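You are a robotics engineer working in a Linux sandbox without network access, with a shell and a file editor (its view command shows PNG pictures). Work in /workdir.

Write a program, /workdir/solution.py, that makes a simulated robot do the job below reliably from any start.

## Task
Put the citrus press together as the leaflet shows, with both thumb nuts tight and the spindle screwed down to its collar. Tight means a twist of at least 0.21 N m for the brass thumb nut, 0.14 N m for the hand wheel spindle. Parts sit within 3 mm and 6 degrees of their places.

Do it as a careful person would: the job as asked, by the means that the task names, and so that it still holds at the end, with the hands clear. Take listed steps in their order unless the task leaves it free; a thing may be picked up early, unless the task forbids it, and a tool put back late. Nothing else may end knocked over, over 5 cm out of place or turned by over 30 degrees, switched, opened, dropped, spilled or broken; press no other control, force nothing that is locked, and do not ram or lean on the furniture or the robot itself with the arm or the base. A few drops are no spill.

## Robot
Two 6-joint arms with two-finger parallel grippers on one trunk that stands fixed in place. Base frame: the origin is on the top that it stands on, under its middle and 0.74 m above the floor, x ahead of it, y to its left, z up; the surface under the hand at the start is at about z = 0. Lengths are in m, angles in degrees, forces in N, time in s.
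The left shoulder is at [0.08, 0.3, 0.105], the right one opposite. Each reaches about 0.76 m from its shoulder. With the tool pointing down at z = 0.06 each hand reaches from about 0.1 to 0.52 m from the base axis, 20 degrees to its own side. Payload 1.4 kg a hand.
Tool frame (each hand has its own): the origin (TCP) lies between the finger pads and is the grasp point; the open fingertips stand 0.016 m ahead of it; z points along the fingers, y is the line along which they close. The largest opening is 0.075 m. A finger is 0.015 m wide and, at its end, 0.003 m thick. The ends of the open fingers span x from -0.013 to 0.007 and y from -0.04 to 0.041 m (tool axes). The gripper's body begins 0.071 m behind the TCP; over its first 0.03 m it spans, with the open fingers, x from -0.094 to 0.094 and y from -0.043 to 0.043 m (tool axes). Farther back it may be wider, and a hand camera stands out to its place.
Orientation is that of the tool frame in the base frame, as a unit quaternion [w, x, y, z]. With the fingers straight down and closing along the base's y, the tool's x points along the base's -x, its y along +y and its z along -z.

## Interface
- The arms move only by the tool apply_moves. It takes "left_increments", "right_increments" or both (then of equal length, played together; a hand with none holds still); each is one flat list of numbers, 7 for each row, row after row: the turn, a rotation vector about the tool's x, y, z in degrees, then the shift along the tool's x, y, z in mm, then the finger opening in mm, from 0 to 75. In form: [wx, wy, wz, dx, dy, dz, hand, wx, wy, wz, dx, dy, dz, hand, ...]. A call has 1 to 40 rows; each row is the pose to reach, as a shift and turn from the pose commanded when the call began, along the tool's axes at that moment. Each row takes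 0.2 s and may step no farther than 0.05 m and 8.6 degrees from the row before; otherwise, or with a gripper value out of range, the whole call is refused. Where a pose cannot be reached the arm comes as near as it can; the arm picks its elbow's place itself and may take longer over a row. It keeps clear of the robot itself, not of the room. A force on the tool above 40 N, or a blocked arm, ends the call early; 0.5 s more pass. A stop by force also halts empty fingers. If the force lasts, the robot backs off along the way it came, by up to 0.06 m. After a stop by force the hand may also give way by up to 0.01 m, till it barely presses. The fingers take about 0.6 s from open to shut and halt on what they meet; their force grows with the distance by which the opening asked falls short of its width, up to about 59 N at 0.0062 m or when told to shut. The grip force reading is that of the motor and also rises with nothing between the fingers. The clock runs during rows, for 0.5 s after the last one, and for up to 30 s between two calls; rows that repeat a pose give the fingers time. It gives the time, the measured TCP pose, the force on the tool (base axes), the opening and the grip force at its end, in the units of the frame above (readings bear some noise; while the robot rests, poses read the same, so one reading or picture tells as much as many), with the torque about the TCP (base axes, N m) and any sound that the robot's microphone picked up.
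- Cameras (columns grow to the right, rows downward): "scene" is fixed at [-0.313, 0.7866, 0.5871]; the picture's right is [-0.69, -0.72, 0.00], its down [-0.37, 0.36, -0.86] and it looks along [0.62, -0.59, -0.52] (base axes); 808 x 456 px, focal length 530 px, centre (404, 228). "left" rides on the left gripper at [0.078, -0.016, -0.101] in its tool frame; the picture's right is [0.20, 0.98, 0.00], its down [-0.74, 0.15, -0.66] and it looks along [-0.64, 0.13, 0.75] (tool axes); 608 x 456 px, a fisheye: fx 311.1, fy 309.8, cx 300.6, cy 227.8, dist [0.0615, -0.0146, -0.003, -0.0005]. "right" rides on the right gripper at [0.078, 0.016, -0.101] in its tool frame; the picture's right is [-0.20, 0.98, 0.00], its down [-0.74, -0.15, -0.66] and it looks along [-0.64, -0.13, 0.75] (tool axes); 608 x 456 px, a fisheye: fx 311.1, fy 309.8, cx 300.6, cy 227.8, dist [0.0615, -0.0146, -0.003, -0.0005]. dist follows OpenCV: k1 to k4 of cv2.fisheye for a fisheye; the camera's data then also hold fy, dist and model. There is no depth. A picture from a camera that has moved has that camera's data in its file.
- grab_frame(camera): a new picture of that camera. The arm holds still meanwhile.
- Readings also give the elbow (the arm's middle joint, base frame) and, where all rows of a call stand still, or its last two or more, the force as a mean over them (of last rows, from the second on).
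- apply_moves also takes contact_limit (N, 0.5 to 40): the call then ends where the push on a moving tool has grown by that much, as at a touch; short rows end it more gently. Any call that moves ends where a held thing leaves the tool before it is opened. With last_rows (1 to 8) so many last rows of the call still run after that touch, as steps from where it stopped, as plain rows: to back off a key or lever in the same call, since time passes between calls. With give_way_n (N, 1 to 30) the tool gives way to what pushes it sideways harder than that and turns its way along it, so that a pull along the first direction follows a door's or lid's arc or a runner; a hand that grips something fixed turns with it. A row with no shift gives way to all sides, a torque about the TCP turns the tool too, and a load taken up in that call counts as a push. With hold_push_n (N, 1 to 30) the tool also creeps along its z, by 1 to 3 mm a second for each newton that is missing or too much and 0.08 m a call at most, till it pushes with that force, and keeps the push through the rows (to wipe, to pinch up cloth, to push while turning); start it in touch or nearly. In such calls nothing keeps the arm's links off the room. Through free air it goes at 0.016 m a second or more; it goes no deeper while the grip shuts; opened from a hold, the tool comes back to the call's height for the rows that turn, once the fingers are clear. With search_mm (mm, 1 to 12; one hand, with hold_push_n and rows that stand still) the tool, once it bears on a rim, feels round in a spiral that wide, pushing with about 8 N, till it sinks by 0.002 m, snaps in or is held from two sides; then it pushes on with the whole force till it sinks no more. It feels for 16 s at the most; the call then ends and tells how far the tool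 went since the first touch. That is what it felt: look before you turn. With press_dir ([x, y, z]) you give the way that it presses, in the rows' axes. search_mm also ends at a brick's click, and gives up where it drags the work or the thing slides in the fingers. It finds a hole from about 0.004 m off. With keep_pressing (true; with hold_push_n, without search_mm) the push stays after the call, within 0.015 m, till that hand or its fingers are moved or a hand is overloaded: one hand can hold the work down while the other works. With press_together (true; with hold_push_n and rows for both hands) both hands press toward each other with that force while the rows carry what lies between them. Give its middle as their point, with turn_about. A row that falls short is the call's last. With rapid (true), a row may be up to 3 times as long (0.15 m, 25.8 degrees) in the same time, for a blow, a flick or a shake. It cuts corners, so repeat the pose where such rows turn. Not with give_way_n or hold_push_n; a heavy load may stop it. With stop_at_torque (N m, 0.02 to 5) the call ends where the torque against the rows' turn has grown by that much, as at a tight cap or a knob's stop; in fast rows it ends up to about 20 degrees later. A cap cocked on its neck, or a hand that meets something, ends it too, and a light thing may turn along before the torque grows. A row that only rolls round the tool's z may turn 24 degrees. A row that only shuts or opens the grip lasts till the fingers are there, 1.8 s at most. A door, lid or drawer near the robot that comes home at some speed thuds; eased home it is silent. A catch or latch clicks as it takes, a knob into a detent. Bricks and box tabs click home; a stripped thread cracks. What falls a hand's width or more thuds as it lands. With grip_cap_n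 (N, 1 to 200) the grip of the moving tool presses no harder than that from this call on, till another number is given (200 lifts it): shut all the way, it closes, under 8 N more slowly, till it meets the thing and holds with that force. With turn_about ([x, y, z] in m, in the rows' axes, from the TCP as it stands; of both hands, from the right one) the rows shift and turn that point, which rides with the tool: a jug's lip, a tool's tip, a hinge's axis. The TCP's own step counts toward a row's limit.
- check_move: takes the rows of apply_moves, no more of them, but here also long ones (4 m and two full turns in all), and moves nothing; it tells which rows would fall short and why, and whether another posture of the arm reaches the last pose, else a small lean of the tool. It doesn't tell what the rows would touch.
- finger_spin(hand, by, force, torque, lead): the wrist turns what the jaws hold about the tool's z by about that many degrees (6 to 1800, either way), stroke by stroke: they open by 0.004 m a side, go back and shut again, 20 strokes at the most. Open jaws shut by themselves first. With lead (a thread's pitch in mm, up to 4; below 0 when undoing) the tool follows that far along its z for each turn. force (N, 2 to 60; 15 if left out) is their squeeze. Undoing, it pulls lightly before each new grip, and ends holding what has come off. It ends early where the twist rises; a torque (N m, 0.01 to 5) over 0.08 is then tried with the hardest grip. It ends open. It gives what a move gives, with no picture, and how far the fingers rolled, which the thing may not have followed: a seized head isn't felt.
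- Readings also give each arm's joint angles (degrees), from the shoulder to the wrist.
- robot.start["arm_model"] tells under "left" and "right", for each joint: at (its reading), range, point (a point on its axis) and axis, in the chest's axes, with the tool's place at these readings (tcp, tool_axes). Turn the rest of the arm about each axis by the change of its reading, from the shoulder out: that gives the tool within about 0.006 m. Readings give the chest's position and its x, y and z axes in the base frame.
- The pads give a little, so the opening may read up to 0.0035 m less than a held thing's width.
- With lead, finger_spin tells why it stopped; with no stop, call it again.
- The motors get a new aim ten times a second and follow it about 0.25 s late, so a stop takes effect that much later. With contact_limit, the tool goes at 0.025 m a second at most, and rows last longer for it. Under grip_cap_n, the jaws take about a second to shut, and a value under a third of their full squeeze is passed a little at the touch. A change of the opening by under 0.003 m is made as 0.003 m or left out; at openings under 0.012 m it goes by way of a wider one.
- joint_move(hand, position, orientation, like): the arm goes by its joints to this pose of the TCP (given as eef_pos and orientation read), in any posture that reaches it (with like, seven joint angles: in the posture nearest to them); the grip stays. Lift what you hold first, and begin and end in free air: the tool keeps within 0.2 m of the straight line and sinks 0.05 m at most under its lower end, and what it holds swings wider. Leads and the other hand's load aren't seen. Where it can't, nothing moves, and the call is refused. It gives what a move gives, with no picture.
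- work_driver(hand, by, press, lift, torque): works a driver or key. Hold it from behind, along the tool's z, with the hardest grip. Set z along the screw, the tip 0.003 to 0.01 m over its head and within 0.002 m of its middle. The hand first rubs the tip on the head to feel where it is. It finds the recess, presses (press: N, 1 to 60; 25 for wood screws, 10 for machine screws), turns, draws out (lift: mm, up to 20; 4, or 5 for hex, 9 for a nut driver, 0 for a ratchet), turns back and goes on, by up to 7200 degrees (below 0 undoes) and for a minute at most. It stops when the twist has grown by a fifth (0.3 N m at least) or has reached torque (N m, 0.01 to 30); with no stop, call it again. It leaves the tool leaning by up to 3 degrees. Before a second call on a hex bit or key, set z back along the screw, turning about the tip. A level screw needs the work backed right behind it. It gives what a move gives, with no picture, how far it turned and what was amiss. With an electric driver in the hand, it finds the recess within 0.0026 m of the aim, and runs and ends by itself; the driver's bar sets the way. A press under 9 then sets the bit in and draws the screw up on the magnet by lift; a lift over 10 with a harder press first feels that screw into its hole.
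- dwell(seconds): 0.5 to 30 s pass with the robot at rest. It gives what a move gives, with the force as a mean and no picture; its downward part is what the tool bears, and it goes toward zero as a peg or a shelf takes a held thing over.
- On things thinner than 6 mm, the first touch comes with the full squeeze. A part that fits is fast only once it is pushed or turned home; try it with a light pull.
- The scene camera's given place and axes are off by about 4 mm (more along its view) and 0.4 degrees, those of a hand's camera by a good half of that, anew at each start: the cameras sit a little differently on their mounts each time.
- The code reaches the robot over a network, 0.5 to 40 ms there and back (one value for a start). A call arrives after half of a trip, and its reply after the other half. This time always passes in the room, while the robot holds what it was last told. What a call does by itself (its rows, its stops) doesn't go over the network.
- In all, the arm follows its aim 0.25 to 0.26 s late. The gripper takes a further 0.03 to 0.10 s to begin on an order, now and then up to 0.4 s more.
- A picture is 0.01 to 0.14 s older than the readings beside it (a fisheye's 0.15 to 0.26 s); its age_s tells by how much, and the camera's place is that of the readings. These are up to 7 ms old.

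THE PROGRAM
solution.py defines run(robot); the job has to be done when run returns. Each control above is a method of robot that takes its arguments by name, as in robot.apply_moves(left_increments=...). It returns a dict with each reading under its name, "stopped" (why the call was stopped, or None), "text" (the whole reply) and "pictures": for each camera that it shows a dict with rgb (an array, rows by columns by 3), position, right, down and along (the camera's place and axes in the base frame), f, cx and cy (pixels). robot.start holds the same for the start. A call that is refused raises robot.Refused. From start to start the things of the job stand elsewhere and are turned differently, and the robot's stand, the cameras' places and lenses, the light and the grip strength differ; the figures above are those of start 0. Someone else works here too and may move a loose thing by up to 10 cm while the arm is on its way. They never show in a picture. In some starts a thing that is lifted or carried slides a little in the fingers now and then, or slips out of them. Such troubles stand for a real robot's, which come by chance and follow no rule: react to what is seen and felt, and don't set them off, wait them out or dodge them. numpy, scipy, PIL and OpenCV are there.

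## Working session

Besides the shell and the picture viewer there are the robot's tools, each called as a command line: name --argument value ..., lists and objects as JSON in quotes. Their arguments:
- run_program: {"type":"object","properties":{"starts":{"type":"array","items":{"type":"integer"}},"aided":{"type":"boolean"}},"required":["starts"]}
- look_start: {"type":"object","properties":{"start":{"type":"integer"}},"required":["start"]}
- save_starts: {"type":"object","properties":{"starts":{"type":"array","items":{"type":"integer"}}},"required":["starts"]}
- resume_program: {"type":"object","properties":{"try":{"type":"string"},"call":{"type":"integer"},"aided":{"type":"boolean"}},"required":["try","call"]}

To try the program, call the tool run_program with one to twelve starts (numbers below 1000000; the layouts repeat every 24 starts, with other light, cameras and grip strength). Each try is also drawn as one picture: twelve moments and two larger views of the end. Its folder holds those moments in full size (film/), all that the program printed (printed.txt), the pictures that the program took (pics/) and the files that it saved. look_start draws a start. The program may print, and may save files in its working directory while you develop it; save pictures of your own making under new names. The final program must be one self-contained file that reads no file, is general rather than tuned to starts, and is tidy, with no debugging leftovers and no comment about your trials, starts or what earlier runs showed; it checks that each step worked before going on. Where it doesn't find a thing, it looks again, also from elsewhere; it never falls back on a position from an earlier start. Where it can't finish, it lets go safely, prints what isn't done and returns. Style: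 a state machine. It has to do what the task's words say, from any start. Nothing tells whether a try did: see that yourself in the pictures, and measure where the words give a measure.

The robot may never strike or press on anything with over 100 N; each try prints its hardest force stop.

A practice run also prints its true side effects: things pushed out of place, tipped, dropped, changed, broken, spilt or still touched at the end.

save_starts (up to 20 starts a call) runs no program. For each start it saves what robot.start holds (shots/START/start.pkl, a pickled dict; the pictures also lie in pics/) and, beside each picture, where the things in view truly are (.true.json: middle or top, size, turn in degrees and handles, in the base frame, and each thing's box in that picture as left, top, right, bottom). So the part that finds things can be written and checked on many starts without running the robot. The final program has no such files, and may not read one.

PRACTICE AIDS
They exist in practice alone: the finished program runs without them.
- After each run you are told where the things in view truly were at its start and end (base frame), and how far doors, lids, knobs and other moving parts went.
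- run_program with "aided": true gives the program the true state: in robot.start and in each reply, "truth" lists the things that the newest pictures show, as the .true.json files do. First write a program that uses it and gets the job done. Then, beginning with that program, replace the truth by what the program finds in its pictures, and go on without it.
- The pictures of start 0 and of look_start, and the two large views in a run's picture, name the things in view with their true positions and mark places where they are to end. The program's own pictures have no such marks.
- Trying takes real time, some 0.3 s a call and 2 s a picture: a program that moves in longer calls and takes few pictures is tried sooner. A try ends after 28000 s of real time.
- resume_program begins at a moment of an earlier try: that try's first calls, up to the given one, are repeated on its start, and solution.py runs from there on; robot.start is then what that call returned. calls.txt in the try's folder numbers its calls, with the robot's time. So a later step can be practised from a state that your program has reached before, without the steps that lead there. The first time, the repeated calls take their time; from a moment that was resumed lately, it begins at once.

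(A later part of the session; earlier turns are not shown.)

```bash
cd /workdir; cat src/60_planner.py
```

```text
# ---------------------------------------------------------------------------------------------
# Planning: clearance, routes, grasps and viewpoints
# ---------------------------------------------------------------------------------------------
ROOMY = 30.0  # more clearance than this is no better
# On its way a hand keeps clear of the height of what has not been found yet, or may have been moved.
TALLEST, SLEEVE_TOPS, CRUISE = 265.0, 100.0, 48.0
LIFT = 72.0  # a part is lifted and lowered straight by this much
SWING_ROOM = 12.0  # the fingers open this much wider to swing back round a threaded part
JOINT_COST = np.array([1.3, 1.3, 1.3, 0.8, 0.7, 0.6])
HIGH = np.array([0, -40, 93, 69, 0, 0], float)  # drawn in, above everything on the table


@dataclass(eq=False)
class Place:
    """A pose at which a part is taken or set down, and from how far above it goes straight there."""
    world: np.ndarray
    rise: float = LIFT
    holder: Thing = None  # the base, if the place is in the press
    threaded: bool = False


def ball_gaps(centres, radii, other_centres, other_radii):
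    squares = (centres ** 2).sum(-1)[..., :, None] + (other_centres ** 2).sum(-1)[..., None, :]
    squares -= 2 * centres @ np.swapaxes(other_centres, -1, -2)
    return (np.sqrt(np.abs(squares)) - radii[:, None] - other_radii).min((-1, -2))


def gape(width):
    """How wide the fingers open round a part."""
    return min(max(width + 9, 17), OPEN)


def load_balls(thing, pose):
    """Balls along the rims and flanks of a thing that lies at that pose in the tool."""
    points, _ = thing.kind.shape.edges(np.array([500.0, 0, 0]), 11)
    points = points[np.unique(np.round(points / 9), axis=0, return_index=True)[1]]
    return np.c_[carry(pose, points), np.full(len(points), 2)]


class Planner:
    def __init__(self, scene):
        self.scene, self.floor = scene, TALLEST
        self.shunned = []  # arms and tool poses with which something has gone wrong

    def clearance(self, arm, q, opening, load=(), ignore=(), floor=None, alone=False):
        """The least gap (mm) that the arm has in each posture.

        With a floor, the hand has to keep above that height; without, the fingertips and the load
        may go down to the table. With `alone` the other arm is taken to have gone aside.
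        """
        reachable, q = np.atleast_1d(arm.leeway(q)) > 0, np.nan_to_num(q)
        centres, radii = arm.balls(q, opening, load)
        count, fingers = len(load), 2 * len(FINGER_BALLS)
        hand = count + fingers + len(arm.hand_balls)
        gaps = centres[..., 2] - radii - (floor or 0)
        gaps[:, -len(LINK_BALLS[1]):] = ROOMY
        if floor is None:
            gaps[:, :count] = ROOMY
            gaps[:, count:count + fingers] += np.tile(np.clip(FINGER_BALLS[:, 2] + 25, 0, ROOMY), 2)
        to_wall = (self.scene.walls[:, 3] - centres @ self.scene.walls[:, :3].T).min(-1) - radii
        gaps = np.minimum(gaps, np.minimum(to_wall, 6 + 14 * to_wall / SILL))
        things = [thing for thing in self.scene.known() if thing not in ignore and thing.holder is not arm]
        for index, (shape, pose) in enumerate(self.scene.fixtures + [(thing.kind.shape, thing.world()) for thing in things]):
            near = length(centres - carry(pose, [shape.middle])[0]) < shape.size + radii + ROOMY
            if index < len(self.scene.fixtures):
                near[:, -len(LINK_BALLS[1]):] = False
            if near.any():
                gap = shape.gap(carry(inverse(pose), centres[near])) - np.broadcast_to(radii, near.shape)[near]
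                gaps[near] = np.minimum(gaps[near], np.where(gap < 45 - radii[near.nonzero()[1]], gap, ROOMY))
        upper = slice(-len(LINK_BALLS[1]) - 2, None)
        least = np.minimum(gaps.min(1), ball_gaps(centres[:, :hand], radii[:hand], centres[:, upper], radii[upper]))
        least = np.minimum(least, 2 * arm.body_gap(q) - 15)
        other, bulk = self.scene.other(arm), upper if alone else slice(None)
        other_centres, other_radii = other.balls(other.aside if alone else np.vstack([other.q, *other.ahead]), OPEN)
        for posture in other_centres:
            least = np.minimum(least, ball_gaps(centres, radii, posture[bulk], other_radii[bulk]) - 18)
        return np.where(reachable, np.minimum(least, ROOMY), -ROOMY)

    def route(self, arm, goal):
        """Postures that lead to the goal on straight joint moves, by a lazily checked road map; or None."""
        load = load_balls(arm.load, arm.load.pose) if arm.load else ()
        ends = np.array([np.clip(arm.q, *(arm.limits + arm.calibration[ZERO, None] + [3, -3]).T), goal])

        def room(q):
            return self.clearance(arm, q, arm.opening, load, floor=self.floor)

        end_room = room(ends)

        def passable(a, b, margin):
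            q = np.linspace(a, b, int(np.abs((b - a) * JOINT_COST).max() / 2) + 2)
            from_ends = np.abs((q[:, None] - ends) * JOINT_COST).max(2)
            return (room(q) >= np.minimum((end_room - 2 + np.maximum(from_ends - 4, 0) / 2).min(1), margin)).all()

        if passable(*ends, 20):
            return [goal]
        high = np.array([HIGH + [end[0], 0, 0, 0, 0, 0] for end in ends])
        nodes = [ends] + [ends + share * (high - ends) for share in (0.25, 0.5, 1)] + [high + [0, -18, 14, 8, 0, 0]]
        nodes += [arm.solve(shift(z=rise) @ arm.tool(ends)) for rise in (40, 90, 150)]
        nodes += [ends - [0, back, 0, 0, 0, 0] for back in (12, 25)]
        for count, margin in ((30, 20), (100, 20), (150, 12)):
            between = RANDOM.uniform(size=(count, 1))
            lifted = RANDOM.uniform(size=(count, 1))
            nodes.append((1 - lifted) * (ends[0] + between * (ends[1] - ends[0])) + lifted * (high[0] + between * (high[1] - high[0]))
                         + RANDOM.normal(size=(count, 6)) * np.sqrt(count) * [1.5, 2, 2, 2, 2, 3])
            stops = np.vstack(nodes)
            stops = np.vstack([ends, stops[2:][room(stops[2:]) > margin - 5]])
            cost = length((stops[:, None] - stops) * JOINT_COST) + 15
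            checked = set()
            for _ in range(150):
                distance, before = dijkstra(cost, indices=1, return_predecessors=True)
                if distance[0] > 5000:
                    break
                path = [0]
                while path[-1] != 1:
                    path.append(before[path[-1]])
                for a, b in zip(path, path[1:]):
                    if (a, b) not in checked and not passable(stops[a], stops[b], margin):
                        cost[a, b] = cost[b, a] = 1e4
                        break
                    checked.add((a, b))
                else:
                    return list(stops[path[1:]])
        return None

    def viewpoint(self, arm, points, distances=(150, 260), avoid=(), elevations=(25, 85), subjects=(), unlike=()):
        """A posture from which the arm's camera sees the points well, across the directions to avoid."""
        scene, middle, count = self.scene, np.mean(points, 0), 1500
        distance = RANDOM.uniform(*distances, count)
        toward = heading(middle - arm.foot[:3, 3]) + RANDOM.uniform(-110, 110, count)
        sight = pointing(toward, 90 - RANDOM.uniform(*elevations, count))
        ahead = turn(Y, RANDOM.uniform(10, 34, count)) @ turn(X, RANDOM.uniform(-18, 18, count))
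        tools = sight @ turn(Z, RANDOM.uniform(-40, 40, count)) @ ahead
        eyes = middle - distance[:, None] * sight[:, :3, Z]
        tools[:, :3, 3] = eyes - tools[:, :3, :3] @ arm.mount[:3, 3]
        q = arm.solve(tools)
        worth = -distance / 150 - length(np.nan_to_num(q - arm.q) * JOINT_COST) / 300
        for direction in avoid:
            worth += 2 * np.minimum(length(np.cross(sight[:, :3, Z], unit(direction))), 0.85)
        if len(unlike):
            worth += length(np.nan_to_num(q[:, None] - unlike)).min(1) / 20
        chosen = np.flatnonzero(arm.leeway(q) > 4)
        chosen = chosen[np.argsort(-worth[chosen])[:250]]
        if len(chosen):
            chosen = chosen[self.clearance(arm, q[chosen], arm.opening, floor=self.floor) > 18][:40]
        screens = [thing for thing in scene.known() if thing not in subjects]
        for index in chosen:
            view = View(arm, scene.other(arm), q=q[index])
            shown = view.lens.covers(view.lens.pixels(carry(inverse(view.camera()), points)))
            hidden = (~shown | scene.hidden(view, points, screens)).mean()
            worth[index] -= 4 * hidden + 10 * (hidden > 0.7)
        chosen = chosen[worth[chosen] > -8]
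        return q[chosen[worth[chosen].argmax()]] if len(chosen) else None

    def sight_lines(self, view, points):
        """How well a view shows each of some points on the table."""
        camera = view.camera()
        worth = sight_worth(view.lens, camera, points)
        shown = worth > 0
        worth[shown] *= ~self.scene.hidden(view, points[shown], self.scene.known())
        return worth

    def vantage(self, arm, points, wanted):
        """The posture that shows the most of the wanted points on the table."""
        q = RANDOM.uniform((-125, -55, 25, 10, -75, -112), (125, 50, 135, 85, 75, 112), (6000, 6))
        q = q[(arm.leeway(q) > 4) & (arm.tool(q)[:, Z, 3] > self.floor + 30)][:2500]
        q = q[self.clearance(arm, q, arm.opening, floor=self.floor) > 20][:250]
        if not len(q):
            return None
        some = RANDOM.choice(len(points), 250, p=wanted / wanted.sum())
        cameras = arm.tool(q) @ arm.mount
        worth = sight_worth(arm.lens, cameras, points[some])
        shown, inside = worth > 0, carry(inverse(cameras), points[some])
        for shape, pose in hand_shapes(inverse(arm.mount), arm.opening):
            worth[shown] *= ~shape.hides(np.linalg.inv(pose)[:3, 3], carry(np.linalg.inv(pose), inside[shown]))
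        effort = 1 + length((q - arm.q) * JOINT_COST) / 500
        best = np.argsort(-worth.sum(1) / effort)[:10]
        gains = np.array([self.sight_lines(View(arm, self.scene.other(arm), q=q[i]), points) @ wanted for i in best])
        return q[best[(gains / effort[best]).argmax()]]

    # --- taking and placing ---

    def ease(self, arm, tools, rise, opening, thing):
        """How easily the arm can work at each tool pose, and straight above it; below zero if it cannot."""
        heights = np.linspace(0, rise, int(rise / 35) + 2)
        q = arm.solve(shift(z=heights[:, None]) @ tools)
        leeway = arm.leeway(q).min(0)
        room, reachable = np.zeros(len(tools)), leeway > 1
        if reachable.any():
            gaps = self.clearance(arm, q[:, reachable].reshape(-1, 6), opening, ignore=[thing], alone=True)
            room[reachable] = gaps.reshape(len(heights), -1).min(0)
        ease = 10 + 14 * np.tanh(room / 12) + 7 * np.tanh(leeway / 6)
        for shunned in (tool for owner, tool in self.shunned if owner is arm):
            alike = (tools[:, :3, :3] * shunned[:3, :3]).sum((1, 2)) > 1 + 2 * np.cos(np.radians(22))
            ease[alike & (length(tools[:, :3, 3] - shunned[:3, 3]) < 60)] *= 0.65
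        return np.where(reachable & (room > 1.5), ease, -1)

    def widest(self, arm, tool, rise, thing, width):
        """The widest opening that is of use round a part, as far as there is room for it."""
        q = arm.solve(shift(z=np.linspace(0, rise, 4)) @ tool)
        for opening in np.minimum(width + np.array([20, 14]), OPEN):
            if self.clearance(arm, q, opening, ignore=[thing]).min() >= min(self.clearance(arm, q, gape(width), ignore=[thing]).min(), 6):
                return max(opening, gape(width))
        return gape(width)

    def lane(self, arm, tool, opening, thing=None, hold=None, alone=True):
        """Tool poses on a straight way from a tight place to a roomier one; None if there is none."""
        load = load_balls(thing, inverse(hold)) if thing else ()
        ways = np.vstack([pointing(np.arange(0, 360, 15), tilt)[:, :3, Z] for tilt in (90, 125)] + [(0, 0, 1)])
        ways = np.vstack([ways, tool[:3, X], -tool[:3, X], -tool[:3, Z]])
        ways = ways[ways[:, Z] > -0.3]

        def room(tools):
            return self.clearance(arm, arm.solve(tools), opening, load, [thing], self.floor, alone)

        first = room(tool[None])[0]
        least, best, most = np.full(len(ways), ROOMY), [], first
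        for distance in np.arange(12, 290, 12):
            if most > 19 or not len(ways):
                break
            tools = pose_of(np.eye(3), distance * ways) @ tool
            gaps = room(tools)
            least = np.minimum(least, gaps)
            keep = least > min(first - 1.5, 4)
            choice = np.argmax(np.where(least >= least.max() - 3, np.minimum(gaps, 20) + least / 10, -ROOMY))
            if keep[choice] and gaps[choice] > min(most + 1, 19):
                best, most = [tools[choice]], gaps[choice]
            ways, least = ways[keep], least[keep]
        return best if most > 11 else None

    def options(self, arm, thing, world, rise, holds):
        """For each hold the tool poses (by the part's turns) that have the part at `world`, and their ease."""
        tools = world @ thing.kind.turns() @ np.array([hold.tool for hold in holds])[:, None]
        ease = np.full(tools.shape[:2], -1.0)
        for width in {hold.width for hold in holds}:
            some = [hold.width == width for hold in holds]
            ease[some] = self.ease(arm, tools[some].reshape(-1, 4, 4), rise, gape(width), thing).reshape(sum(some), -1)
        slant = np.degrees(np.arcsin(np.abs(tools[..., Z, Y])))
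        return tools, np.where(ease > 0, ease - slant / 2, ease)

    def swings(self, arm, thing, seat, rise, holds):
        """As `options`, but with how many degrees the hand can swing the part clockwise from each pose."""
        holds = [Hold(hold.tool, hold.width + SWING_ROOM, 0) for hold in holds]
        tools, ease = self.options(arm, thing, seat, rise, holds)
        free = (ease > 0) & (self.options(arm, thing, shift(z=6) @ seat, 0, holds)[1] > 21)
        runs = np.cumprod([np.roll(free, steps, 1) for steps in range(22)], 0).sum(0)
        return tools, 7.5 * (runs - 1)

    def placings(self, arm, thing, goal, holds):
        """The options at a goal; on a thread, the easier the farther the hand can swing."""
        if not goal.threaded:
            return self.options(arm, thing, goal.world, goal.rise, holds)
        tools, spans = self.swings(arm, thing, goal.world, goal.rise, holds)
        return tools, np.where(spans > 20, 14 + np.minimum(spans, 100) / 7 + spans / 200, -1)

    def accesses(self, arm, thing, hold, tools, ease, rise):
        """Those of the tool poses for a hold that have a lane, the easiest first: each index with its lane."""
        for index in np.argsort(-ease)[:6]:
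            if ease[index] > 0:
                lane = self.lane(arm, shift(z=rise) @ tools[index], gape(hold.width), thing, hold.tool)
                if lane is not None:
                    yield index, lane

    def transfer(self, thing, start, goal):
        """The best arm and hold to take a thing from one place to another, with their worth; or None."""
        holds, choices = thing.kind.holds, []
        for arm in self.scene.arms:
            taking = self.options(arm, thing, start.world, start.rise, holds)
            able = np.flatnonzero(taking[1].max(1) > 0)
            if len(able):
                for i, tools, ease in zip(able, *self.placings(arm, thing, goal, [holds[i] for i in able])):
                    worth = min(taking[1][i].max(), ease.max()) + 0.3 * ease.max() - holds[i].drawback
                    if ease.max() > 0:
                        choices.append((worth, arm, holds[i], (taking[0][i], taking[1][i], start.rise), (tools, ease, goal.rise)))
        for worth, arm, hold, *ends in sorted(choices, key=lambda choice: -choice[0])[:10]:
            if all(any(self.accesses(arm, thing, hold, *end)) for end in ends):
                return worth, arm, hold
        return None

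    def spots(self, thing):
        """Free places where a thing can be set down."""
        kind, (board,) = thing.kind, self.scene.all(BOARD)
        others = [other for other in self.scene.known() if other is not thing]
        solids = self.scene.fixtures + [(other.kind.shape, other.world()) for other in others]
        points = load_balls(thing, shift())[:, :3]
        for _ in range(300):
            spot = shift(RANDOM.uniform(100, 520), RANDOM.uniform(-400, 400)) @ turn(Z, RANDOM.uniform(0, 360))
            spot = spot @ kind.rests[0]
            if min(shape.gap(carry(inverse(pose) @ spot, points)).min() for shape, pose in solids) > 22:
                yield Place(spot)
        if kind in PERCHES and board.pose is not None:
            yield from map(Place, board.world() @ PERCHES[kind] @ turn(Z, np.arange(25, 160, 13) if kind.period else [0]))

    def stopover(self, thing, start, goal):
        """The best spot by way of which a thing gets to its goal in two transfers, with its worth; or None."""
        found = []
        for spot in self.spots(thing):
            if len(found) >= 5 and max(option[0] for option in found) > 29 - len(found):
                break
            second = self.transfer(thing, spot, goal)
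            first = second and self.transfer(thing, start, spot)
            if first:
                found.append((min(first[0], second[0]), spot))
        return max(found, key=lambda option: option[0], default=None)

    def best_swing(self, thing, goal):
        """The arm, hold and turn from which a threaded part is turned best, and by how much; or None."""
        holds, choices = thing.kind.holds, []
        for arm in self.scene.arms:
            for hold, tools, spans in zip(holds, *self.swings(arm, thing, goal.world, goal.rise, holds)):
                choices.append((spans.max() - 12 * hold.drawback, arm, hold, tools, spans))
        for _, arm, hold, tools, spans in sorted(choices, key=lambda choice: -choice[0])[:8]:
            if spans.max() > 20 and any(self.accesses(arm, thing, hold, tools, spans - spans.max() + 20, goal.rise)):
                return arm, hold, tools, spans
        return None
```

```bash
cd /workdir; cat src/30_arm.py; cat dev/hooks.py
```

```text
# ---------------------------------------------------------------------------------------------
# The arms: kinematics, calibration and bulk
# ---------------------------------------------------------------------------------------------
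UPPER_ARM, FOREARM, FOREARM_RISE, WRIST_LINK = 264.0, 245.0, 60.0, 74.0
WRIST_TO_TOOL = turn(Y, 90) @ shift(44, 0, 166.3)
JOINT_AXES = (Z, Y, Y, Y, Z, X)
STIFFNESS = np.radians([80, 80, 80, 10, 10, 10])  # N m per degree
FRICTION = np.array([0.3, 0.6, 0.45, 0.65, 0.45, 0.35])  # degrees by which a moving joint trails
LINK_MASSES = ((1, 1.4, (0, 0, 132)), (2, 0.9, (147, 0, 91)), (3, 0.45, (74, 0, 50)), (4, 0.4, (0, 0, 0)),
               (5, 0.55, (70, 0, -8)))  # link, kg, centre

# What is calibrated for each arm, with its expected value and spread: each joint's zero, its sag
# per N m, its backlash, its passing error, and the twists of the arm's foot and of the camera.
ZERO, SAG, BACKLASH, PASSING, FOOT, MOUNT = (slice(i, i + 6) for i in range(0, 36, 6))
CALIBRATION, CALIBRATION_SPREAD = np.array([
    [(0, 0, 0, 0, 0, 0), (0.6, 0.7, 0.7, 2.8, 2.3, 2.8)],
    [(0.08, 0.05, 0.03, 0.24, 0.10, 0.03), (0.04, 0.02, 0.02, 0.08, 0.05, 0.03)],
    [(0.09, 0.06, 0, 0.05, 0.17, 0.07), (0.04, 0.04, 0.01, 0.08, 0.04, 0.04)],
    [(0, 0, 0, 0, 0, 0), (0.08, 0.06, 0.06, 0.12, 0.12, 0.12)],
    [(0, -1, 0, 0, 0, -1.5), (0.3, 0.45, 0.2, 10, 5, 2.5)],
    [(0, 0, 0, 0, 0, 0), (0.25, 0.25, 0.25, 2, 2, 2)]]).transpose(1, 0, 2).reshape(2, -1)

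OPEN = 75.0
FINGER_BALLS = np.array([(4.5, 1, 13.5, 2.5), (-5.5, 1, 13.5, 2.5), (1, 1, 4, 5), (-8, 1, 4, 5), (0, 4, -10, 7),
                         (-12, 4, -10, 7), (-23, 4, -12, 6), (-2, 9, -28, 10), (-20, 9, -28, 10), (-37, 8, -30, 9),
                         (-5, 12, -48, 13), (-28, 12, -48, 13), (-52, 12, -50, 13), (-76, 12, -58, 13),
                         (-5, 12, -66, 13)], float)
FINGER_SHAPE = Shape(
    Block([(x, y, 17) for x in (8.5, -9) for y in (-1, 4.5)] + [(x, y, -15) for x in (8.5, -40) for y in (-1, 8.5)]),
    Block([(x, y, -15) for x in (8.5, -40) for y in (-1, 8.5)]
          + [(x, y, z) for x in (8.5, -80) for y in (-1, 25.5) for z in (-55, -74)]))
PALM_SHAPE = Shape(box((-94, 9), (-48, 48), (-100, -63)))
LINK_BALLS = {3: [(74, 0, 65, 37), (39, 0, 45, 30), (0, 0, 0, 40)],
              2: [(x, 0, 60, 38) for x in (200, 160, 120, 80)] + [(30, 0, 40, 55), (0, 0, 0, 55)],
              1: [(0, 0, z, 42) for z in (200, 150, 100, 50)]}


def link_poses(root, q):
    """Poses of the six links and of the tool, for joint angles q (... x 6)."""
    offsets = (shift(), shift(20), shift(z=UPPER_ARM) @ turn(Y, -90), shift(FOREARM, 0, FOREARM_RISE),
               shift(WRIST_LINK), shift())
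    poses = [root]
    for joint, (offset, axis) in enumerate(zip(offsets, JOINT_AXES)):
        poses.append(poses[-1] @ offset @ turn(axis, q[..., joint]))
    return poses[1:] + [poses[-1] @ WRIST_TO_TOOL]


def joint_angles(root, tool):
    """The joint angles that give a tool pose (or each of an array); NaN where out of reach."""
    wrist = inverse(root) @ tool @ inverse(WRIST_TO_TOOL)
    swing = heading(wrist[..., :3, 3])
    wrist = turn(Z, -swing) @ wrist
    pitch = np.arctan2(-wrist[..., 2, 0], wrist[..., 0, 0])
    out = wrist[..., 0, 3] - 20 - WRIST_LINK * np.cos(pitch)
    up = wrist[..., 2, 3] + WRIST_LINK * np.sin(pitch)
    forearm = np.hypot(FOREARM, FOREARM_RISE)
    bend = (out ** 2 + up ** 2 - UPPER_ARM ** 2 - forearm ** 2) / (2 * UPPER_ARM * forearm)
    bend = np.arccos(np.where(np.abs(bend) <= 1, bend, np.nan))
    shoulder = np.arctan2(out, up) - np.arctan2(forearm * np.sin(bend), UPPER_ARM + forearm * np.cos(bend))
    elbow = bend + np.arctan2(FOREARM_RISE, FOREARM)
    return np.degrees(np.stack([np.radians(swing), shoulder, elbow, pitch - shoulder - elbow + np.pi / 2,
                                np.arcsin(np.clip(wrist[..., 1, 0], -1, 1)),
                                np.arctan2(-wrist[..., 1, 2], wrist[..., 1, 1])], -1))


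def joint_twists(links):
    """The twist in the base frame (6 x 6) that one degree of each joint gives."""
    return np.array([adjoint(link)[:, axis] for link, axis in zip(links, JOINT_AXES)]).T


def weight_torques(links):
    """The torque (N m) with which the arm's own weight loads each joint."""
    torques = np.zeros(links[0].shape[:-2] + (6,))
    for link, mass, centre in LINK_MASSES:
        centre = carry(links[link], [centre])[..., 0, :]
        for joint in range(1, link + 1):
            moment = np.cross(centre - links[joint][..., :3, 3], [0, 0, -0.00981 * mass])
            torques[..., joint] += (moment * links[joint][..., :3, JOINT_AXES[joint]]).sum(-1)
    return torques


def camera_pose(picture):
    axes = np.array([picture['right'], picture['down'], picture['along']]).T
    return pose_of(Rotation.from_matrix(axes).as_matrix(), 1000 * np.asarray(picture['position']))


class Lens:
    """A hand camera's fisheye."""

    def __init__(self, picture):
        self.focal = np.array([picture['f'], picture['fy']])
        self.centre = np.array([picture['cx'], picture['cy']])
        self.distortion = np.r_[picture['dist'][::-1], 1]
        self.size = np.array(picture['rgb'].shape[1::-1])

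    def pixels(self, points):
        """Where points, given in the camera's axes, show in the picture."""
        across = np.hypot(points[..., 0], points[..., 1]) + 1e-9
        angle = np.arctan2(across, points[..., 2])
        radius = angle * np.polyval(self.distortion, np.minimum(angle ** 2, 1.8))
        return points[..., :2] * (radius / across)[..., None] * self.focal + self.centre

    def covers(self, pixels):
        return ((pixels > 4) & (pixels < self.size - 5)).all(-1) & (length(pixels - self.centre) < 0.57 * self.size[0])


class Arm:
    """One arm: its readings, what it was told, and its true pose by the calibration so far.

    Joint angles named q are true ones; `read` and `aim` are as the robot reckons them.
    """

    def __init__(self, name, start, slot):
        self.name, self.side = name, 1 if name == 'left' else -1
        self.slot = slice(slot, slot + len(CALIBRATION))
        self.calibration = CALIBRATION.copy()
        chest = pose_of(np.array(start['chest axes']).T, 1000 * np.array(start['chest position']))
        self.foot = chest @ shift(60, 300 * self.side, -105)
        self.drawn_root = self.foot @ shift(z=105)
        self.limits = np.array([(-135, 135), (-80, 110), (20, 172), (-88, 88), (-84, 84), (-118, 118)], float)
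        self.take(start)
        self.aim, self.grip, self.load = self.read.copy(), OPEN, None
        self.ahead = []  # postures that it is about to take
        self.aside = np.array([110 * self.side, 0, 55, 80, 0, 0], float)  # upright and turned outward
        self.leads = np.array([-FRICTION, FRICTION])  # how far ahead to aim a joint that goes down, or up
        self.lens = Lens(start['pictures'][name])
        self.drawn_mount = inverse(self.drawn_tool(self.read)) @ camera_pose(start['pictures'][name])
        camera = self.drawn_mount[:3, 3]
        self.hand_balls = np.array([(x, y, -82, 23) for x in (-14, -44, -74) for y in (-24, 24)]
                                   + [(-44, 0, z, 33) for z in (-115, -145, -175)]
                                   + [(x, camera[1] * x / 78, -120 + x / 7, 13) for x in (0, 25, 50)]
                                   + [(*(camera + [6, 0, -7]), 21)])

    def take(self, reply):
        """Take over the readings; the joint angles are refined by the finer reading of the TCP."""
        angles = reply[self.name + '_joint angles']
        read = np.array([-self.side * angles[0], angles[1], angles[3], angles[4], self.side * (angles[5] - 90),
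                         -self.side * angles[6]])
        links = link_poses(self.drawn_root, read)
        slopes = (adjoint(shift(*-links[-1][:3, 3])) @ joint_twists(links))[3:]
        missing = 1000 * np.array(reply[self.name + '_eef_pos']) - links[-1][:3, 3]
        self.read = read + slopes.T @ np.linalg.solve(slopes @ slopes.T + np.eye(3), missing)
        self.opening = 1000 * reply[self.name + '_opening']
        self.force, self.torque = np.array(reply[self.name + '_force']), np.array(reply[self.name + '_ft_torque'])

    def drawn_tool(self, read):
        return link_poses(self.drawn_root, read)[-1]

    def error_terms(self, read, lag):
        """What each joint's zero, sag, backlash and passing error add to its reading."""
        torque = weight_torques(link_poses(self.drawn_root, read)) - STIFFNESS * lag
        return np.stack([np.ones_like(torque), torque, np.tanh(torque / 0.1), np.ones_like(torque)], -2)

    def joint_error(self, read, lag=0.0):
        return (self.error_terms(read, lag) * self.calibration[:FOOT.start].reshape(4, 6)).sum(-2)

    def reading_for(self, q):
        return q - self.joint_error(q - self.calibration[ZERO])

    @property
    def q(self):
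        return self.read + self.joint_error(self.read, self.aim - self.read)

    @property
    def root(self):
        return self.foot @ twisted(self.calibration[FOOT]) @ shift(z=105)

    @property
    def mount(self):
        return self.drawn_mount @ twisted(self.calibration[MOUNT])

    def tool(self, q=None):
        return link_poses(self.root, self.q if q is None else q)[-1]

    def solve(self, tool):
        return joint_angles(self.root, tool)

    def yielding(self, q):
        """By how many degrees the joints must be aimed ahead for the tool to push down with 1 N."""
        links = link_poses(self.root, q)
        return -np.degrees((adjoint(shift(*-links[-1][:3, 3])) @ joint_twists(links))[3 + Z]) / 1000 / STIFFNESS

    def leeway(self, q):
        """How many degrees the nearest joint is from its limit."""
        read = q - self.calibration[ZERO]
        room = np.minimum(np.minimum(read, q + 2) - self.limits[:, 0], self.limits[:, 1] - np.maximum(read, q - 2))
        out = 20 + UPPER_ARM * np.sin(np.radians(q[..., 1])) + FOREARM * np.sin(np.radians(q[..., 1] + q[..., 2]))
        out += WRIST_LINK * np.sin(np.radians(q[..., 1:4].sum(-1))) - FOREARM_RISE * np.cos(np.radians(q[..., 1] + q[..., 2]))
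        return np.nan_to_num(np.minimum(room.min(-1), (out - 50) / 4), nan=-90)

    def hand(self, opening):
        """Balls (centre in the tool's axes, and radius) that fill the fingers and the rest of the hand."""
        finger = FINGER_BALLS + [0, opening / 2, 0, 0]
        return np.vstack([finger, finger * [1, -1, 1, 1], self.hand_balls])

    def balls(self, q, opening, load=()):
        """Centres (n x k x 3) and radii of balls that fill a load, the hand and the arm, in this order."""
        links = link_poses(self.root, np.atleast_2d(q))
        sets = [(links[-1], np.vstack([np.reshape(load, (-1, 4)), self.hand(opening)]))]
        sets += [(links[link], np.array(balls, float)) for link, balls in LINK_BALLS.items()]
        return (np.concatenate([carry(pose, balls[:, :3]) for pose, balls in sets], 1),
                np.concatenate([balls[:, 3] for _, balls in sets]))

    def body_gap(self, q):
        """The gap between the hand and the robot's body as the robot guards it: by its readings, with open fingers."""
        links, hand = link_poses(shift(z=105), np.atleast_2d(q) - self.calibration[ZERO]), self.hand(OPEN)
        x, y, z = np.moveaxis(carry(links[-1], hand[:, :3]), -1, 0)
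        across, sideways, up = np.moveaxis(carry(inverse(links[1]) @ links[-1], hand[:, :3]), -1, 0)
        from_middle = np.abs(y + 300 * self.side)
        capsules = ((across, sideways, up, 43), (across, sideways, up - np.clip(up, 0, UPPER_ARM), 35),
                    (x + 60, from_middle, np.maximum(z - 200, 0), 34),
                    (*np.maximum([np.abs(x) - 19, np.abs(from_middle - 300) - 96, z - 51], 0), 12))
        return (np.min([np.sqrt(a * a + b * b + c * c) - radius for a, b, c, radius in capsules], 0) - hand[:, 3]).min(1)


def hand_shapes(tool, opening):
    """The palm and the fingers as (shape, pose) pairs."""
    return [(PALM_SHAPE, tool), (FINGER_SHAPE, tool @ shift(y=opening / 2)),
            (FINGER_SHAPE, tool @ shift(y=-opening / 2) @ np.diag([1.0, -1, 1, 1]))]




# ===== DEV HOOKS =====
import pickle, io, time, os, sys, zlib, traceback
np.set_printoptions(precision=2, linewidth=200, suppress=True)
_G = globals()
def _named():
    out = {}
    for k, v in _G.items():
        if isinstance(v, (Kind, Shape)) or (isinstance(v, type) and v.__module__ == Kind.__module__): out[id(v)] = k
    return out
class _P(pickle.Pickler):
    def __init__(s, f): super().__init__(f); s.named = _named()
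    def persistent_id(s, o):
        if isinstance(o, _Robot): return 'robot'
        if isinstance(o, type): return None
        return s.named.get(id(o))
    def reducer_override(s, o):
        if isinstance(o, type) and id(o) in s.named: return eval, (s.named[id(o)], _Glob())
        return NotImplemented
class _Glob: pass
def _dumps(o):
    f = io.BytesIO(); named = _named()
    class P(pickle.Pickler):
        def persistent_id(s, x):
            if isinstance(x, _Robot): return 'robot'
            return named.get(id(x))
        def reducer_override(s, x):
            if not isinstance(x, type) and id(type(x)) in named and hasattr(x, '__dict__') and not isinstance(x, BaseException):
                d = dict(x.__dict__)
                if isinstance(x, View): d['rgb'] = cv2.imencode('.png', x.rgb)[1] if _KEEP_RGB[0] else None
                if isinstance(x, Scene): d.pop('fixtures')
                return object.__new__, (type(x),), d
            return NotImplemented
    P(f, 4).dump(o)
    return f.getvalue()
_KEEP_RGB = [True]
def _loads(b, robot=None):
    class U(pickle.Unpickler):
        def persistent_load(s, k): return robot if k == 'robot' else _G[k]
    return U(io.BytesIO(b)).load()
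class _Robot:
    def __init__(s, r, calls=0): s.r = r; s.start = r.start; s.Refused = r.Refused; s.calls = calls; s.last = r.start; s.truth = r.start.get('truth'); s.t = r.start.get('time_s', 0)
    def __getattr__(s, n):
        def f(**k):
            if s.t > CAP[0]: raise _Stop('time')
            s.calls += 1
            rep = getattr(s.r, n)(**k)
            if n != 'grab_frame': s.last = rep
            if rep.get('truth'): s.truth = rep['truth']
            s.t = rep.get('time_s', s.t)
            _log(('call', s.calls, n, k, {a: b for a, b in rep.items() if a not in ('pictures', 'text', 'truth')}, rep['text'] if rep.get('stopped') or 'sound' in str(list(rep)) else None))
            return rep
        return f
def _log(e):
    with open('log.pkl', 'ab') as f: pickle.dump(e, f)
def dbg(*a):
    with open('dbg.txt', 'a') as f: print(f'[{_R[0].calls} {_R[0].t:.0f}s]' if _R[0] else '', *a, file=f)
_R = [None]
_look = Rig.look
def _look_logged(self, arm):
    v = _look(self, arm); v.call = self.robot.calls
    _KEEP_RGB[0] = True
    _log(('view', self.robot.calls, zlib.compress(_dumps((self.scene, v)), 1), self.robot.truth))
    return v
Rig.look = _look_logged
def _truth_errors(job):
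    T = _R[0].truth or []
    names = {'press base': BASE, 'steel juice cup': CUP, 'yellow pulp sieve': SIEVE, 'funnel cradle': CRADLE, 'press funnel': FUNNEL, 'orange reamer cone': CONE, 'press dome': DOME, 'green yoke': YOKE, 'long black sleeve': SLEEVE, 'hand wheel spindle': SPINDLE, 'brass thumb nut': NUT, 'beech peg board': BOARD, 'leaflet': LEAFLET}
    e = job.errand
    if not e or e.thing.pose is None: return ''
    c = [np.array(t['centre']) * 1000 - carry(e.thing.world(), [e.thing.kind.shape.middle])[0] for t in T if names.get(t['name']) is e.thing.kind]
    b = [np.array(t['centre']) * 1000 - carry(job.scene.base.world(), [BASE.shape.middle])[0] for t in T if t['name'] == 'press base']
    if b: job._off = b[0]
    return (min(c, key=length) - getattr(job, '_off', 0)).round(1) if c else ''
class _Stop(Exception): pass
def _wrap(name):
    method = getattr(Job, name)
    def state(self):
        _KEEP_RGB[0] = name in ('find_base', 'find_parts', 'search')
        views = self.lookout.views
        if not _KEEP_RGB[0]: self.lookout.views = []
        _log(('state', _R[0].calls, name, zlib.compress(_dumps(self), 1)))
        self.lookout.views = views
        e = self.errand
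        dbg(name, *((e.thing.name, e.arm.name, 'tilt %.0f' % angle_between(e.hold.tool[:3, 2], -np.eye(3)[2]), 'w', e.hold.width, 'relay' * (e.spot is not None)) if e and name == 'reach' else ()), 'cpu %.0f' % time.process_time())
        if name in STOP_AT or name == 'choose' and len(self.steps) <= LEFT[0]: raise _Stop(name)
        return method(self)
    state.__name__ = name
    setattr(Job, name, state)
STOP_AT, LEFT, CAP = [], [-1], [2300]
for _n in 'get_up find_base find_parts search choose reach grasp deliver set_down line_up lower release start_thread take_up screw tighten check recover retreat set_aside finish free_up'.split():
    if hasattr(Job, _n): _wrap(_n)
_measure = Scene.measure
def _measure_logged(self, view, things=None):
    o = _measure(self, view, things)
    if sys._getframe(1).f_code.co_name not in ('try_out',):
        dbg('    see', getattr(view, 'call', ''), view.arm.name[0], ' '.join('%s:%.2f' % (t.name[:4], s.agreement) for t, s in o.items()))
    return o
Scene.measure = _measure_logged
_print = print
def print(*a, **k):
    _print(*a, **k)
    if 'file' not in k: dbg('PRINT', *a)
def tr(name, z=.1):
    return [(np.round(np.array(t['centre']) * 1000).astype(int).tolist(), t['yaw'], t['tilt']) for t in _R[0].truth or [] if name in t['name'] and t['centre'][2] > z]
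RESUME = None
def run(robot):
    if RESUME:
        ent = []
        with open(f'/workdir/runs/{RESUME[0]}/log.pkl', 'rb') as f:
            while True:
                try: e = pickle.load(f)
                except EOFError: break
                if e[0] == 'start': start = e[1]
                if e[0] == 'state' and e[1] == RESUME[1]: ent.append(e)
        e = ent[0] if len(RESUME) < 3 else ([x for x in ent if x[2] == RESUME[2]] or ent)[-1]
        robot = _R[0] = _Robot(robot, e[1]); _log(('start', start))
        job = _loads(zlib.decompress(e[3]), robot); job.scene.fixtures = Scene(start).fixtures
        for v in job.lookout.views: v.rgb = cv2.imdecode(v.rgb, 1)
        def same(h, kind): return next((x for x in kind.holds if np.allclose(x.tool, h.tool)), h)
        job.steps = STEPS[len(STEPS) - len(job.steps):] if job.steps else []
        state = getattr(job, RESUME[2] if len(RESUME) > 2 else e[2])
    else:
        robot = _R[0] = _Robot(robot); _log(('start', dict(robot.start)))
        job = Job(robot); state = job.get_up
    try: job.run(state)
    except _Stop as stop: _print('DEV STOP', stop)
    finally: job.lookout.views = []; _log(('state', robot.calls, 'end', zlib.compress(_dumps(job), 1))); _print('time', round(robot.t), 'cpu', round(time.process_time()), 'left', [s.kind.name for s in job.steps][:2])
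```

```bash
cd /workdir; cat src/50_scene.py
```

```text
# ---------------------------------------------------------------------------------------------
# The scene: where everything is, and how well that is known
# ---------------------------------------------------------------------------------------------
@dataclass(eq=False)
class Thing:
    """A part. Its pose is relative to its holder: the table (None), an arm's tool or another thing."""
    kind: Kind
    slot: slice
    pose: np.ndarray = None
    holder: object = None
    fitted: bool = False  # it has its place in the press
    tight: bool = False  # it has been tightened on its thread
    dropped: bool = False  # it may lie any way up
    agreement: float = 0.0  # how well its outline met the picture when it was last found

    @property
    def name(self):
        return self.kind.name

    def world(self):
        if self.holder is None:
            return self.pose
        return (self.holder.tool() if isinstance(self.holder, Arm) else self.holder.world()) @ self.pose


@dataclass
class Sighting:
    """What one picture says on the twist of a thing against the camera."""
    twist: np.ndarray
    information: np.ndarray
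    pull: np.ndarray
    agreement: float
    count: int


FEW_POINTS = 14
SILL = 90.0  # a sill or the like may stand out of the wall by nearly this much


class Scene:
    def __init__(self, start):
        size = len(CALIBRATION)
        self.arms = [Arm('left', start, 0), Arm('right', start, size)]
        kinds = (BASE, LEAFLET, BOARD, YOKE, SIEVE, CONE, NUT, NUT, SLEEVE, SLEEVE, SPINDLE, CRADLE, FUNNEL, CUP, DOME)
        self.things = [Thing(kind, slice(2 * size + 6 * i, 2 * size + 6 * i + 6)) for i, kind in enumerate(kinds)]
        self.base = self.things[0]
        self.covariance = np.diag(np.r_[CALIBRATION_SPREAD, CALIBRATION_SPREAD, np.zeros(6 * len(kinds))] ** 2)
        self.last_read = {arm: arm.read for arm in self.arms}
        chest = 1000 * np.array(start['chest position'])
        foot = Shape(Lathe([(0, 0), (58, 0), (58, 8), (48, 8), (48, 150), (0, 150)]), box((-37, 37), (-101, 101), (0, 12)))
        mast = Shape(Lathe([(0, 0), (56, 0), (56, 110), (0, 110)]),
                     Block([(x + lean, y, z) for x in (-35, 35) for y in (-35, 35) for lean, z in ((0, 100), (-160, 700))]))
        self.fixtures = [(foot, arm.foot) for arm in self.arms] + [(mast, shift(*chest[:2]))]
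        # Until the wall is found, it may stand anywhere beyond the room that the arms take up at the start.
        normals = turn(Z, np.arange(0, 360, 15))[:, :3, X]
        taken = [(normals @ centres[0].T + radii).max(1) for centres, radii in (arm.balls(arm.q, OPEN) for arm in self.arms)]
        taken += [normals @ arm.foot[:3, 3] + 255 for arm in self.arms]
        self.walls, self.wall_found = np.c_[normals, np.max(taken, 0) + SILL], False

    def other(self, arm):
        return self.arms[arm is self.arms[0]]

    def all(self, kind):
        return [thing for thing in self.things if thing.kind is kind]

    def known(self):
        return [thing for thing in self.things if thing.pose is not None]

    def tall_things(self):
        return [thing for thing in self.known() if thing.kind is LEAFLET]

    # --- the filter ---

    def arm_slopes(self, arm, read, lag, camera=False):
        """How the tool or the camera moves (as a twist in the base frame) with the filter's state."""
        links = link_poses(arm.root, read + arm.joint_error(read, lag))
        slopes = np.zeros((6, len(self.covariance)))
        slopes[:, arm.slot] = np.hstack([joint_twists(links) * term for term in arm.error_terms(read, lag)]
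                                        + [adjoint(arm.root @ shift(z=-105)), adjoint(links[-1] @ arm.mount) * camera])
        return slopes

    def slopes(self, thing):
        """The same for a thing, or for whatever may hold one."""
        if thing is None:
            return np.zeros((6, len(self.covariance)))
        if isinstance(thing, Arm):
            return self.arm_slopes(thing, thing.read, thing.aim - thing.read)
        slopes = self.slopes(thing.holder)
        slopes[:, thing.slot] = adjoint(thing.world())
        return slopes

    def moved(self, arm, read):
        """The passing errors of an arm's joints are forgotten as the joints move."""
        change = np.abs(read - self.last_read[arm])
        self.last_read[arm] = read
        kept = np.exp(-change / 12 - 0.15 * np.tanh(change / 0.3))
        cells = np.arange(arm.slot.start, arm.slot.stop)[PASSING]
        arm.calibration[PASSING] *= kept
        self.covariance[cells] *= kept[:, None]
        self.covariance[:, cells] *= kept
        self.covariance[cells, cells] += (1 - kept ** 2) * CALIBRATION_SPREAD[PASSING] ** 2

    def put(self, thing, world, holder, spread, frame=None):
        """Take a thing to be at a pose from now on, forgetting what was known before."""
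        thing.holder, thing.pose = holder, shift()
        thing.pose = inverse(thing.world()) @ world
        self.covariance[thing.slot] = self.covariance[:, thing.slot] = 0
        self.loosen(thing, spread, frame)

    def loosen(self, thing, spread, frame=None):
        """Allow for a twist of that spread, in the given frame or else upright at the thing's middle."""
        world = thing.world()
        if frame is None:
            frame = shift(*carry(world, [thing.kind.shape.middle * [1, 1, 0.3]])[0])
        root = adjoint(inverse(world) @ frame) * spread
        self.covariance[thing.slot, thing.slot] += root @ root.T

    def doubt(self, thing, point, against):
        """Covariance (3 x 3, base frame) of a point of a thing against another thing or a tool."""
        lever = adjoint(shift(*-carry(thing.world(), [point])[0]))[3:]
        slopes = lever @ (self.slopes(thing) - self.slopes(against))
        return slopes @ self.covariance @ slopes.T

    def relative_slopes(self, view, thing):
        return adjoint(inverse(thing.world())) @ (self.slopes(thing) - self.arm_slopes(view.arm, view.read, view.lag, True))

    def absorb(self, slopes, information, pull):
        """The Kalman update for a measurement in information form."""
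        shared = self.covariance @ slopes.T
        gain = shared @ np.linalg.inv(np.eye(len(pull)) + information @ slopes @ shared)
        change = gain @ pull
        self.covariance -= gain @ information @ shared.T
        self.covariance = (self.covariance + self.covariance.T) / 2
        for arm in self.arms:
            arm.calibration += change[arm.slot]
        for thing in self.known():
            thing.pose = thing.pose @ twisted(change[thing.slot])

    # --- fitting outlines ---

    def hidden(self, view, points, things):
        eye, hidden = view.camera()[:3, 3], view.screened(points)
        for shape, pose in self.fixtures + [(thing.kind.shape, thing.world()) for thing in things]:
            hidden |= shape.hides(carry(inverse(pose), [eye])[0], carry(inverse(pose), points))
        return hidden

    def visible_edges(self, view, thing, world):
        """The edge points (in its own axes) that a thing at that pose would show in the view."""
        shape, relative = thing.kind.shape, inverse(view.camera()) @ world
        middle = carry(relative, [shape.middle])[0]
        if angle_between(middle, np.eye(3)[Z]) > 60 + np.degrees(shape.size / length(middle)) or length(middle) > 800:
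            return np.zeros((2, 0, 3))
        eye = inverse(relative)[:3, 3]
        points, directions = shape.edges(eye, np.clip(length(middle) / 75, max(1.5, shape.size / 45), 12))
        shown = view.lens.covers(view.lens.pixels(carry(relative, points))) & (length(np.cross(unit(points - eye), directions)) > 0.25)
        shown[shown] = ~shape.hides(eye, points[shown])
        others = [other for other in self.known() if other is not thing]
        shown[shown] = ~self.hidden(view, carry(world, points[shown]), others)
        return points[shown], directions[shown]

    def sight(self, view, thing):
        """Fit a thing's outline to a picture, within what is known of its pose. None if too little shows."""
        world = thing.world()
        relative = inverse(view.camera()) @ world
        points, directions = self.visible_edges(view, thing, world)
        if len(points) < FEW_POINTS:
            return None
        slopes = self.relative_slopes(view, thing)
        prior = slopes @ self.covariance @ slopes.T + 1e-6 * np.eye(6)
        outline, twist = Outline(view, relative, points, directions), np.zeros(6)
        doubt = outline.doubt(prior)
        if doubt > 1.5:
            twist = outline.search(prior)
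        for spreads in ((2.5, 2, 1.5), (1.5, 1.2, 1), (1, 0.8, 0.7, 0.7))[0 if doubt > 8 else 1 if doubt > 1.5 else 2:]:
            if twist.any():
                points, directions = self.visible_edges(view, thing, world @ twisted(twist))
                if len(points) < FEW_POINTS:
                    return None
                outline = Outline(view, relative @ twisted(twist), points, directions)
            outline.find_edges(round(2 * spreads[0]) + 2)
            start = twist
            for spread in spreads:
                information, pull = outline.match(twist - start, spread)
                pull = pull + information @ start
                twist = np.linalg.solve(information + np.linalg.inv(prior), pull)
        # The edges of one picture err together: by a shift, by their scale and by a slight turn.
        eye, middle = inverse(relative)[:3, 3], points.mean(0)
        pixel = length(middle - eye) / view.lens.focal[0]
        share = pixel / np.sqrt((length(points - middle) ** 2).mean())
        facing = Rotation.align_vectors([middle - eye], [[0, 0, 1]])[0].as_matrix()
        common = adjoint(pose_of(facing, middle)) * [15 * share, 15 * share, 6 * share, 0.15 * pixel, 0.15 * pixel,
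                                                     0.25 * share * length(middle - eye)]
        weaken = np.linalg.inv(np.eye(6) + information @ common @ common.T)
        return Sighting(twist, weaken @ information, weaken @ pull, outline.agreement.mean(), len(points))

    def measure(self, view, things=None):
        """Update the scene from a picture. Returns the sighting of each thing that should show in it."""
        self.moved(view.arm, view.read)
        sightings = {}
        for thing in self.known() if things is None else things:
            sighting = self.sight(view, thing)
            if sighting:
                sightings[thing] = sighting
                if sighting.agreement > thing.kind.agreement and thing.kind is not LEAFLET:
                    self.absorb(self.relative_slopes(view, thing), sighting.information, sighting.pull)
        self.moved(view.arm, view.arm.read)
        return sightings

    def refit(self, view, thing, spreads, frame=None, least=None):
        """Measure a thing that may have shifted by a little, or else by up to about one of the growing spreads.

        Returns whether it was found, or None if too little of it shows.
        """
        before, fits, least = self.state(), [], least or thing.kind.agreement
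        first, *wider = np.asarray(spreads, float)
        for spread, penalty in [(0.1 * first, 0), (0.4 * first, 0.015), (first, 0.035)] + [(each, 0.07) for each in wider]:
            self.loosen(thing, spread, frame)
            sighting = self.measure(view, [thing]).get(thing)
            if sighting:
                fits.append((sighting.agreement - penalty, sighting.agreement, self.state()))
            self.restore(before)
            if not sighting or sighting.agreement > max(0.5, thing.agreement - 0.04):
                break
        if not fits:
            return None
        merit, agreement, state = max(fits, key=lambda fit: fit[0])
        if merit < least:
            return False
        self.restore(state)
        thing.agreement = agreement
        return True

    # --- finding things ---

    def state(self):
        return (self.covariance.copy(), dict(self.last_read), [arm.calibration.copy() for arm in self.arms],
                [(thing.pose, thing.holder) for thing in self.things])

    def restore(self, state):
        covariance, last_read, calibrations, poses = state
        self.covariance, self.last_read = covariance.copy(), dict(last_read)
        for arm, calibration in zip(self.arms, calibrations):
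            arm.calibration = calibration.copy()
        for thing, (pose, holder) in zip(self.things, poses):
            thing.pose, thing.holder = pose, holder

    def best_views(self, views, thing, count):
        """The views that show the most of a thing from the nearest."""
        world, worth = thing.world(), []
        for view in views:
            points, _ = self.visible_edges(view, thing, world)
            worth.append(len(points) / length(view.camera()[:3, 3] - world[:3, 3]) * (len(points) >= FEW_POINTS))
        return [views[i] for i in np.argsort(worth)[::-1][:count] if worth[i]]

    def try_out(self, thing, guesses, views, holder=None):
        """Fit a thing to several views from each guess (merit, pose, spread). Keep the best, if it is good."""
        before, best, best_score = self.state(), None, thing.kind.agreement
        for merit, pose, spread in guesses:
            self.put(thing, pose, holder, spread)
            chosen = self.best_views(views, thing, 4)
            for view in chosen[:2]:
                self.measure(view, [thing])
            scores = [sighting.agreement for view in chosen[::-1] for sighting in self.measure(view, [thing]).values()]
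            score = np.sum(scores) / (len(scores) + 0.3) + 0.5 * (merit - 0.2)
            if score > best_score:
                best, best_score = self.state(), score
            self.restore(before)
        if best:
            self.restore(best)
            thing.agreement = best_score
        return best is not None

    def free(self, xy):
        """Whether the middle of a further thing could be at these places on the table."""
        points = np.c_[xy, np.full(len(xy), 10)]
        taken = (points @ self.walls[:, :3].T > self.walls[:, 3] - 25).any(1) & self.wall_found
        taken |= np.min([length(points - arm.foot[:3, 3]) for arm in self.arms], 0) > 800
        for shape, pose in self.fixtures + [(thing.kind.shape, thing.world()) for thing in self.known()]:
            inside = carry(inverse(pose), points)
            taken |= ((inside > shape.low - [10, 10, 0]) & (inside < shape.high + 10)).all(1) & (shape.gap(inside) < 35)
        return ~taken

    def detect(self, thing, overhead):
        """Look for a thing on the table where nothing else is. Returns whether it was found."""
        thing.pose, thing.holder, guesses = None, None, []
        for rest in thing.kind.rests:
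            spread = [0.02, 0.02, 3 if thing.kind.period else 0.02, 3, 3, 0.1] if rest[Z, Z] > 0.99 else [0.7, 0.7, 4, 3, 3, 0.4]
            guesses += [(merit, pose, spread) for merit, pose in overhead.candidates(thing.kind, rest, self.free)]
        guesses.sort(key=lambda guess: -guess[0])
        guesses = [guess for guess in guesses[:4] if guess[0] > 0.6 * guesses[0][0]]
        return self.try_out(thing, guesses, overhead.views)

    def detect_base(self, views):
        """Find the base in a single picture, as the arms' pictures do not agree before it has calibrated them."""
        guesses = [(*guess, view) for view in views
                   for guess in Overhead(self, [view]).candidates(BASE, shift(), self.free, 1)]
        before = self.state()
        for _, pose, view in sorted(guesses, key=lambda guess: -guess[0])[:3]:
            self.put(self.base, pose, None, [0.02, 0.02, 20, 100, 100, 0.1])
            ray = unit(carry(inverse(pose), [view.camera()[:3, 3]])[0])
            information = np.diag([0, 0, 1, 1, 1, 1]) / 25 - np.outer(np.r_[0, 0, 0, ray], np.r_[0, 0, 0, ray]) / 25
            self.absorb(self.relative_slopes(view, self.base), information, np.zeros(6))
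            sighting = self.measure(view).get(self.base)
            if sighting and sighting.agreement > BASE.agreement + 0.1:
                self.calibrate([other for other in views if other is not view])
                return True
            self.restore(before)
        return False

    def wall_behind(self, leaflet, overhead):
        """The plane of the wall: it stands behind the leaflet, and along the table's edges."""
        wall = overhead.straightest(leaflet.pose) @ shift(y=LEAFLET.shape.high[Y] + 10)
        return np.array([[*wall[:3, Y], wall[:3, Y] @ wall[:3, 3]]])

    def detect_wall(self, views):
        """Look for the leaflet and the wall. They count as found once further pictures show them where they were."""
        leaflet, = self.all(LEAFLET)
        before, leaflet.pose = leaflet.pose, None
        overhead = Overhead(self, views)
        if self.detect(leaflet, overhead):
            wall = self.wall_behind(leaflet, overhead)
            if min(wall[0, 3] - wall[0, :3] @ pose[:3, 3] for pose in [self.base.pose] + [arm.foot for arm in self.arms]) < 100:
                leaflet.pose = None
            elif before is not None and (np.abs(twist_of(inverse(before) @ leaflet.pose)) < [1, 1, 10, 40, 40, 5]).all():
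                self.walls, self.wall_found = wall, True
        return self.wall_found

    def calibrate(self, views):
        """Measure the base in the views, in each turn taking the one that leaves the least room for a mistake."""
        edges = {view: self.visible_edges(view, self.base, self.base.world()) for view in views}
        views = [view for view in views if len(edges[view][0]) > 5 * FEW_POINTS]

        def risk(view):
            slopes = self.relative_slopes(view, self.base)
            outline = Outline(view, inverse(view.camera()) @ self.base.world(), *edges[view])
            return (outline.doubt(slopes @ self.covariance @ slopes.T) + 2) / len(outline.pixels)

        while views:
            view = min(views, key=risk)
            views.remove(view)
            self.measure(view, [self.base])
```

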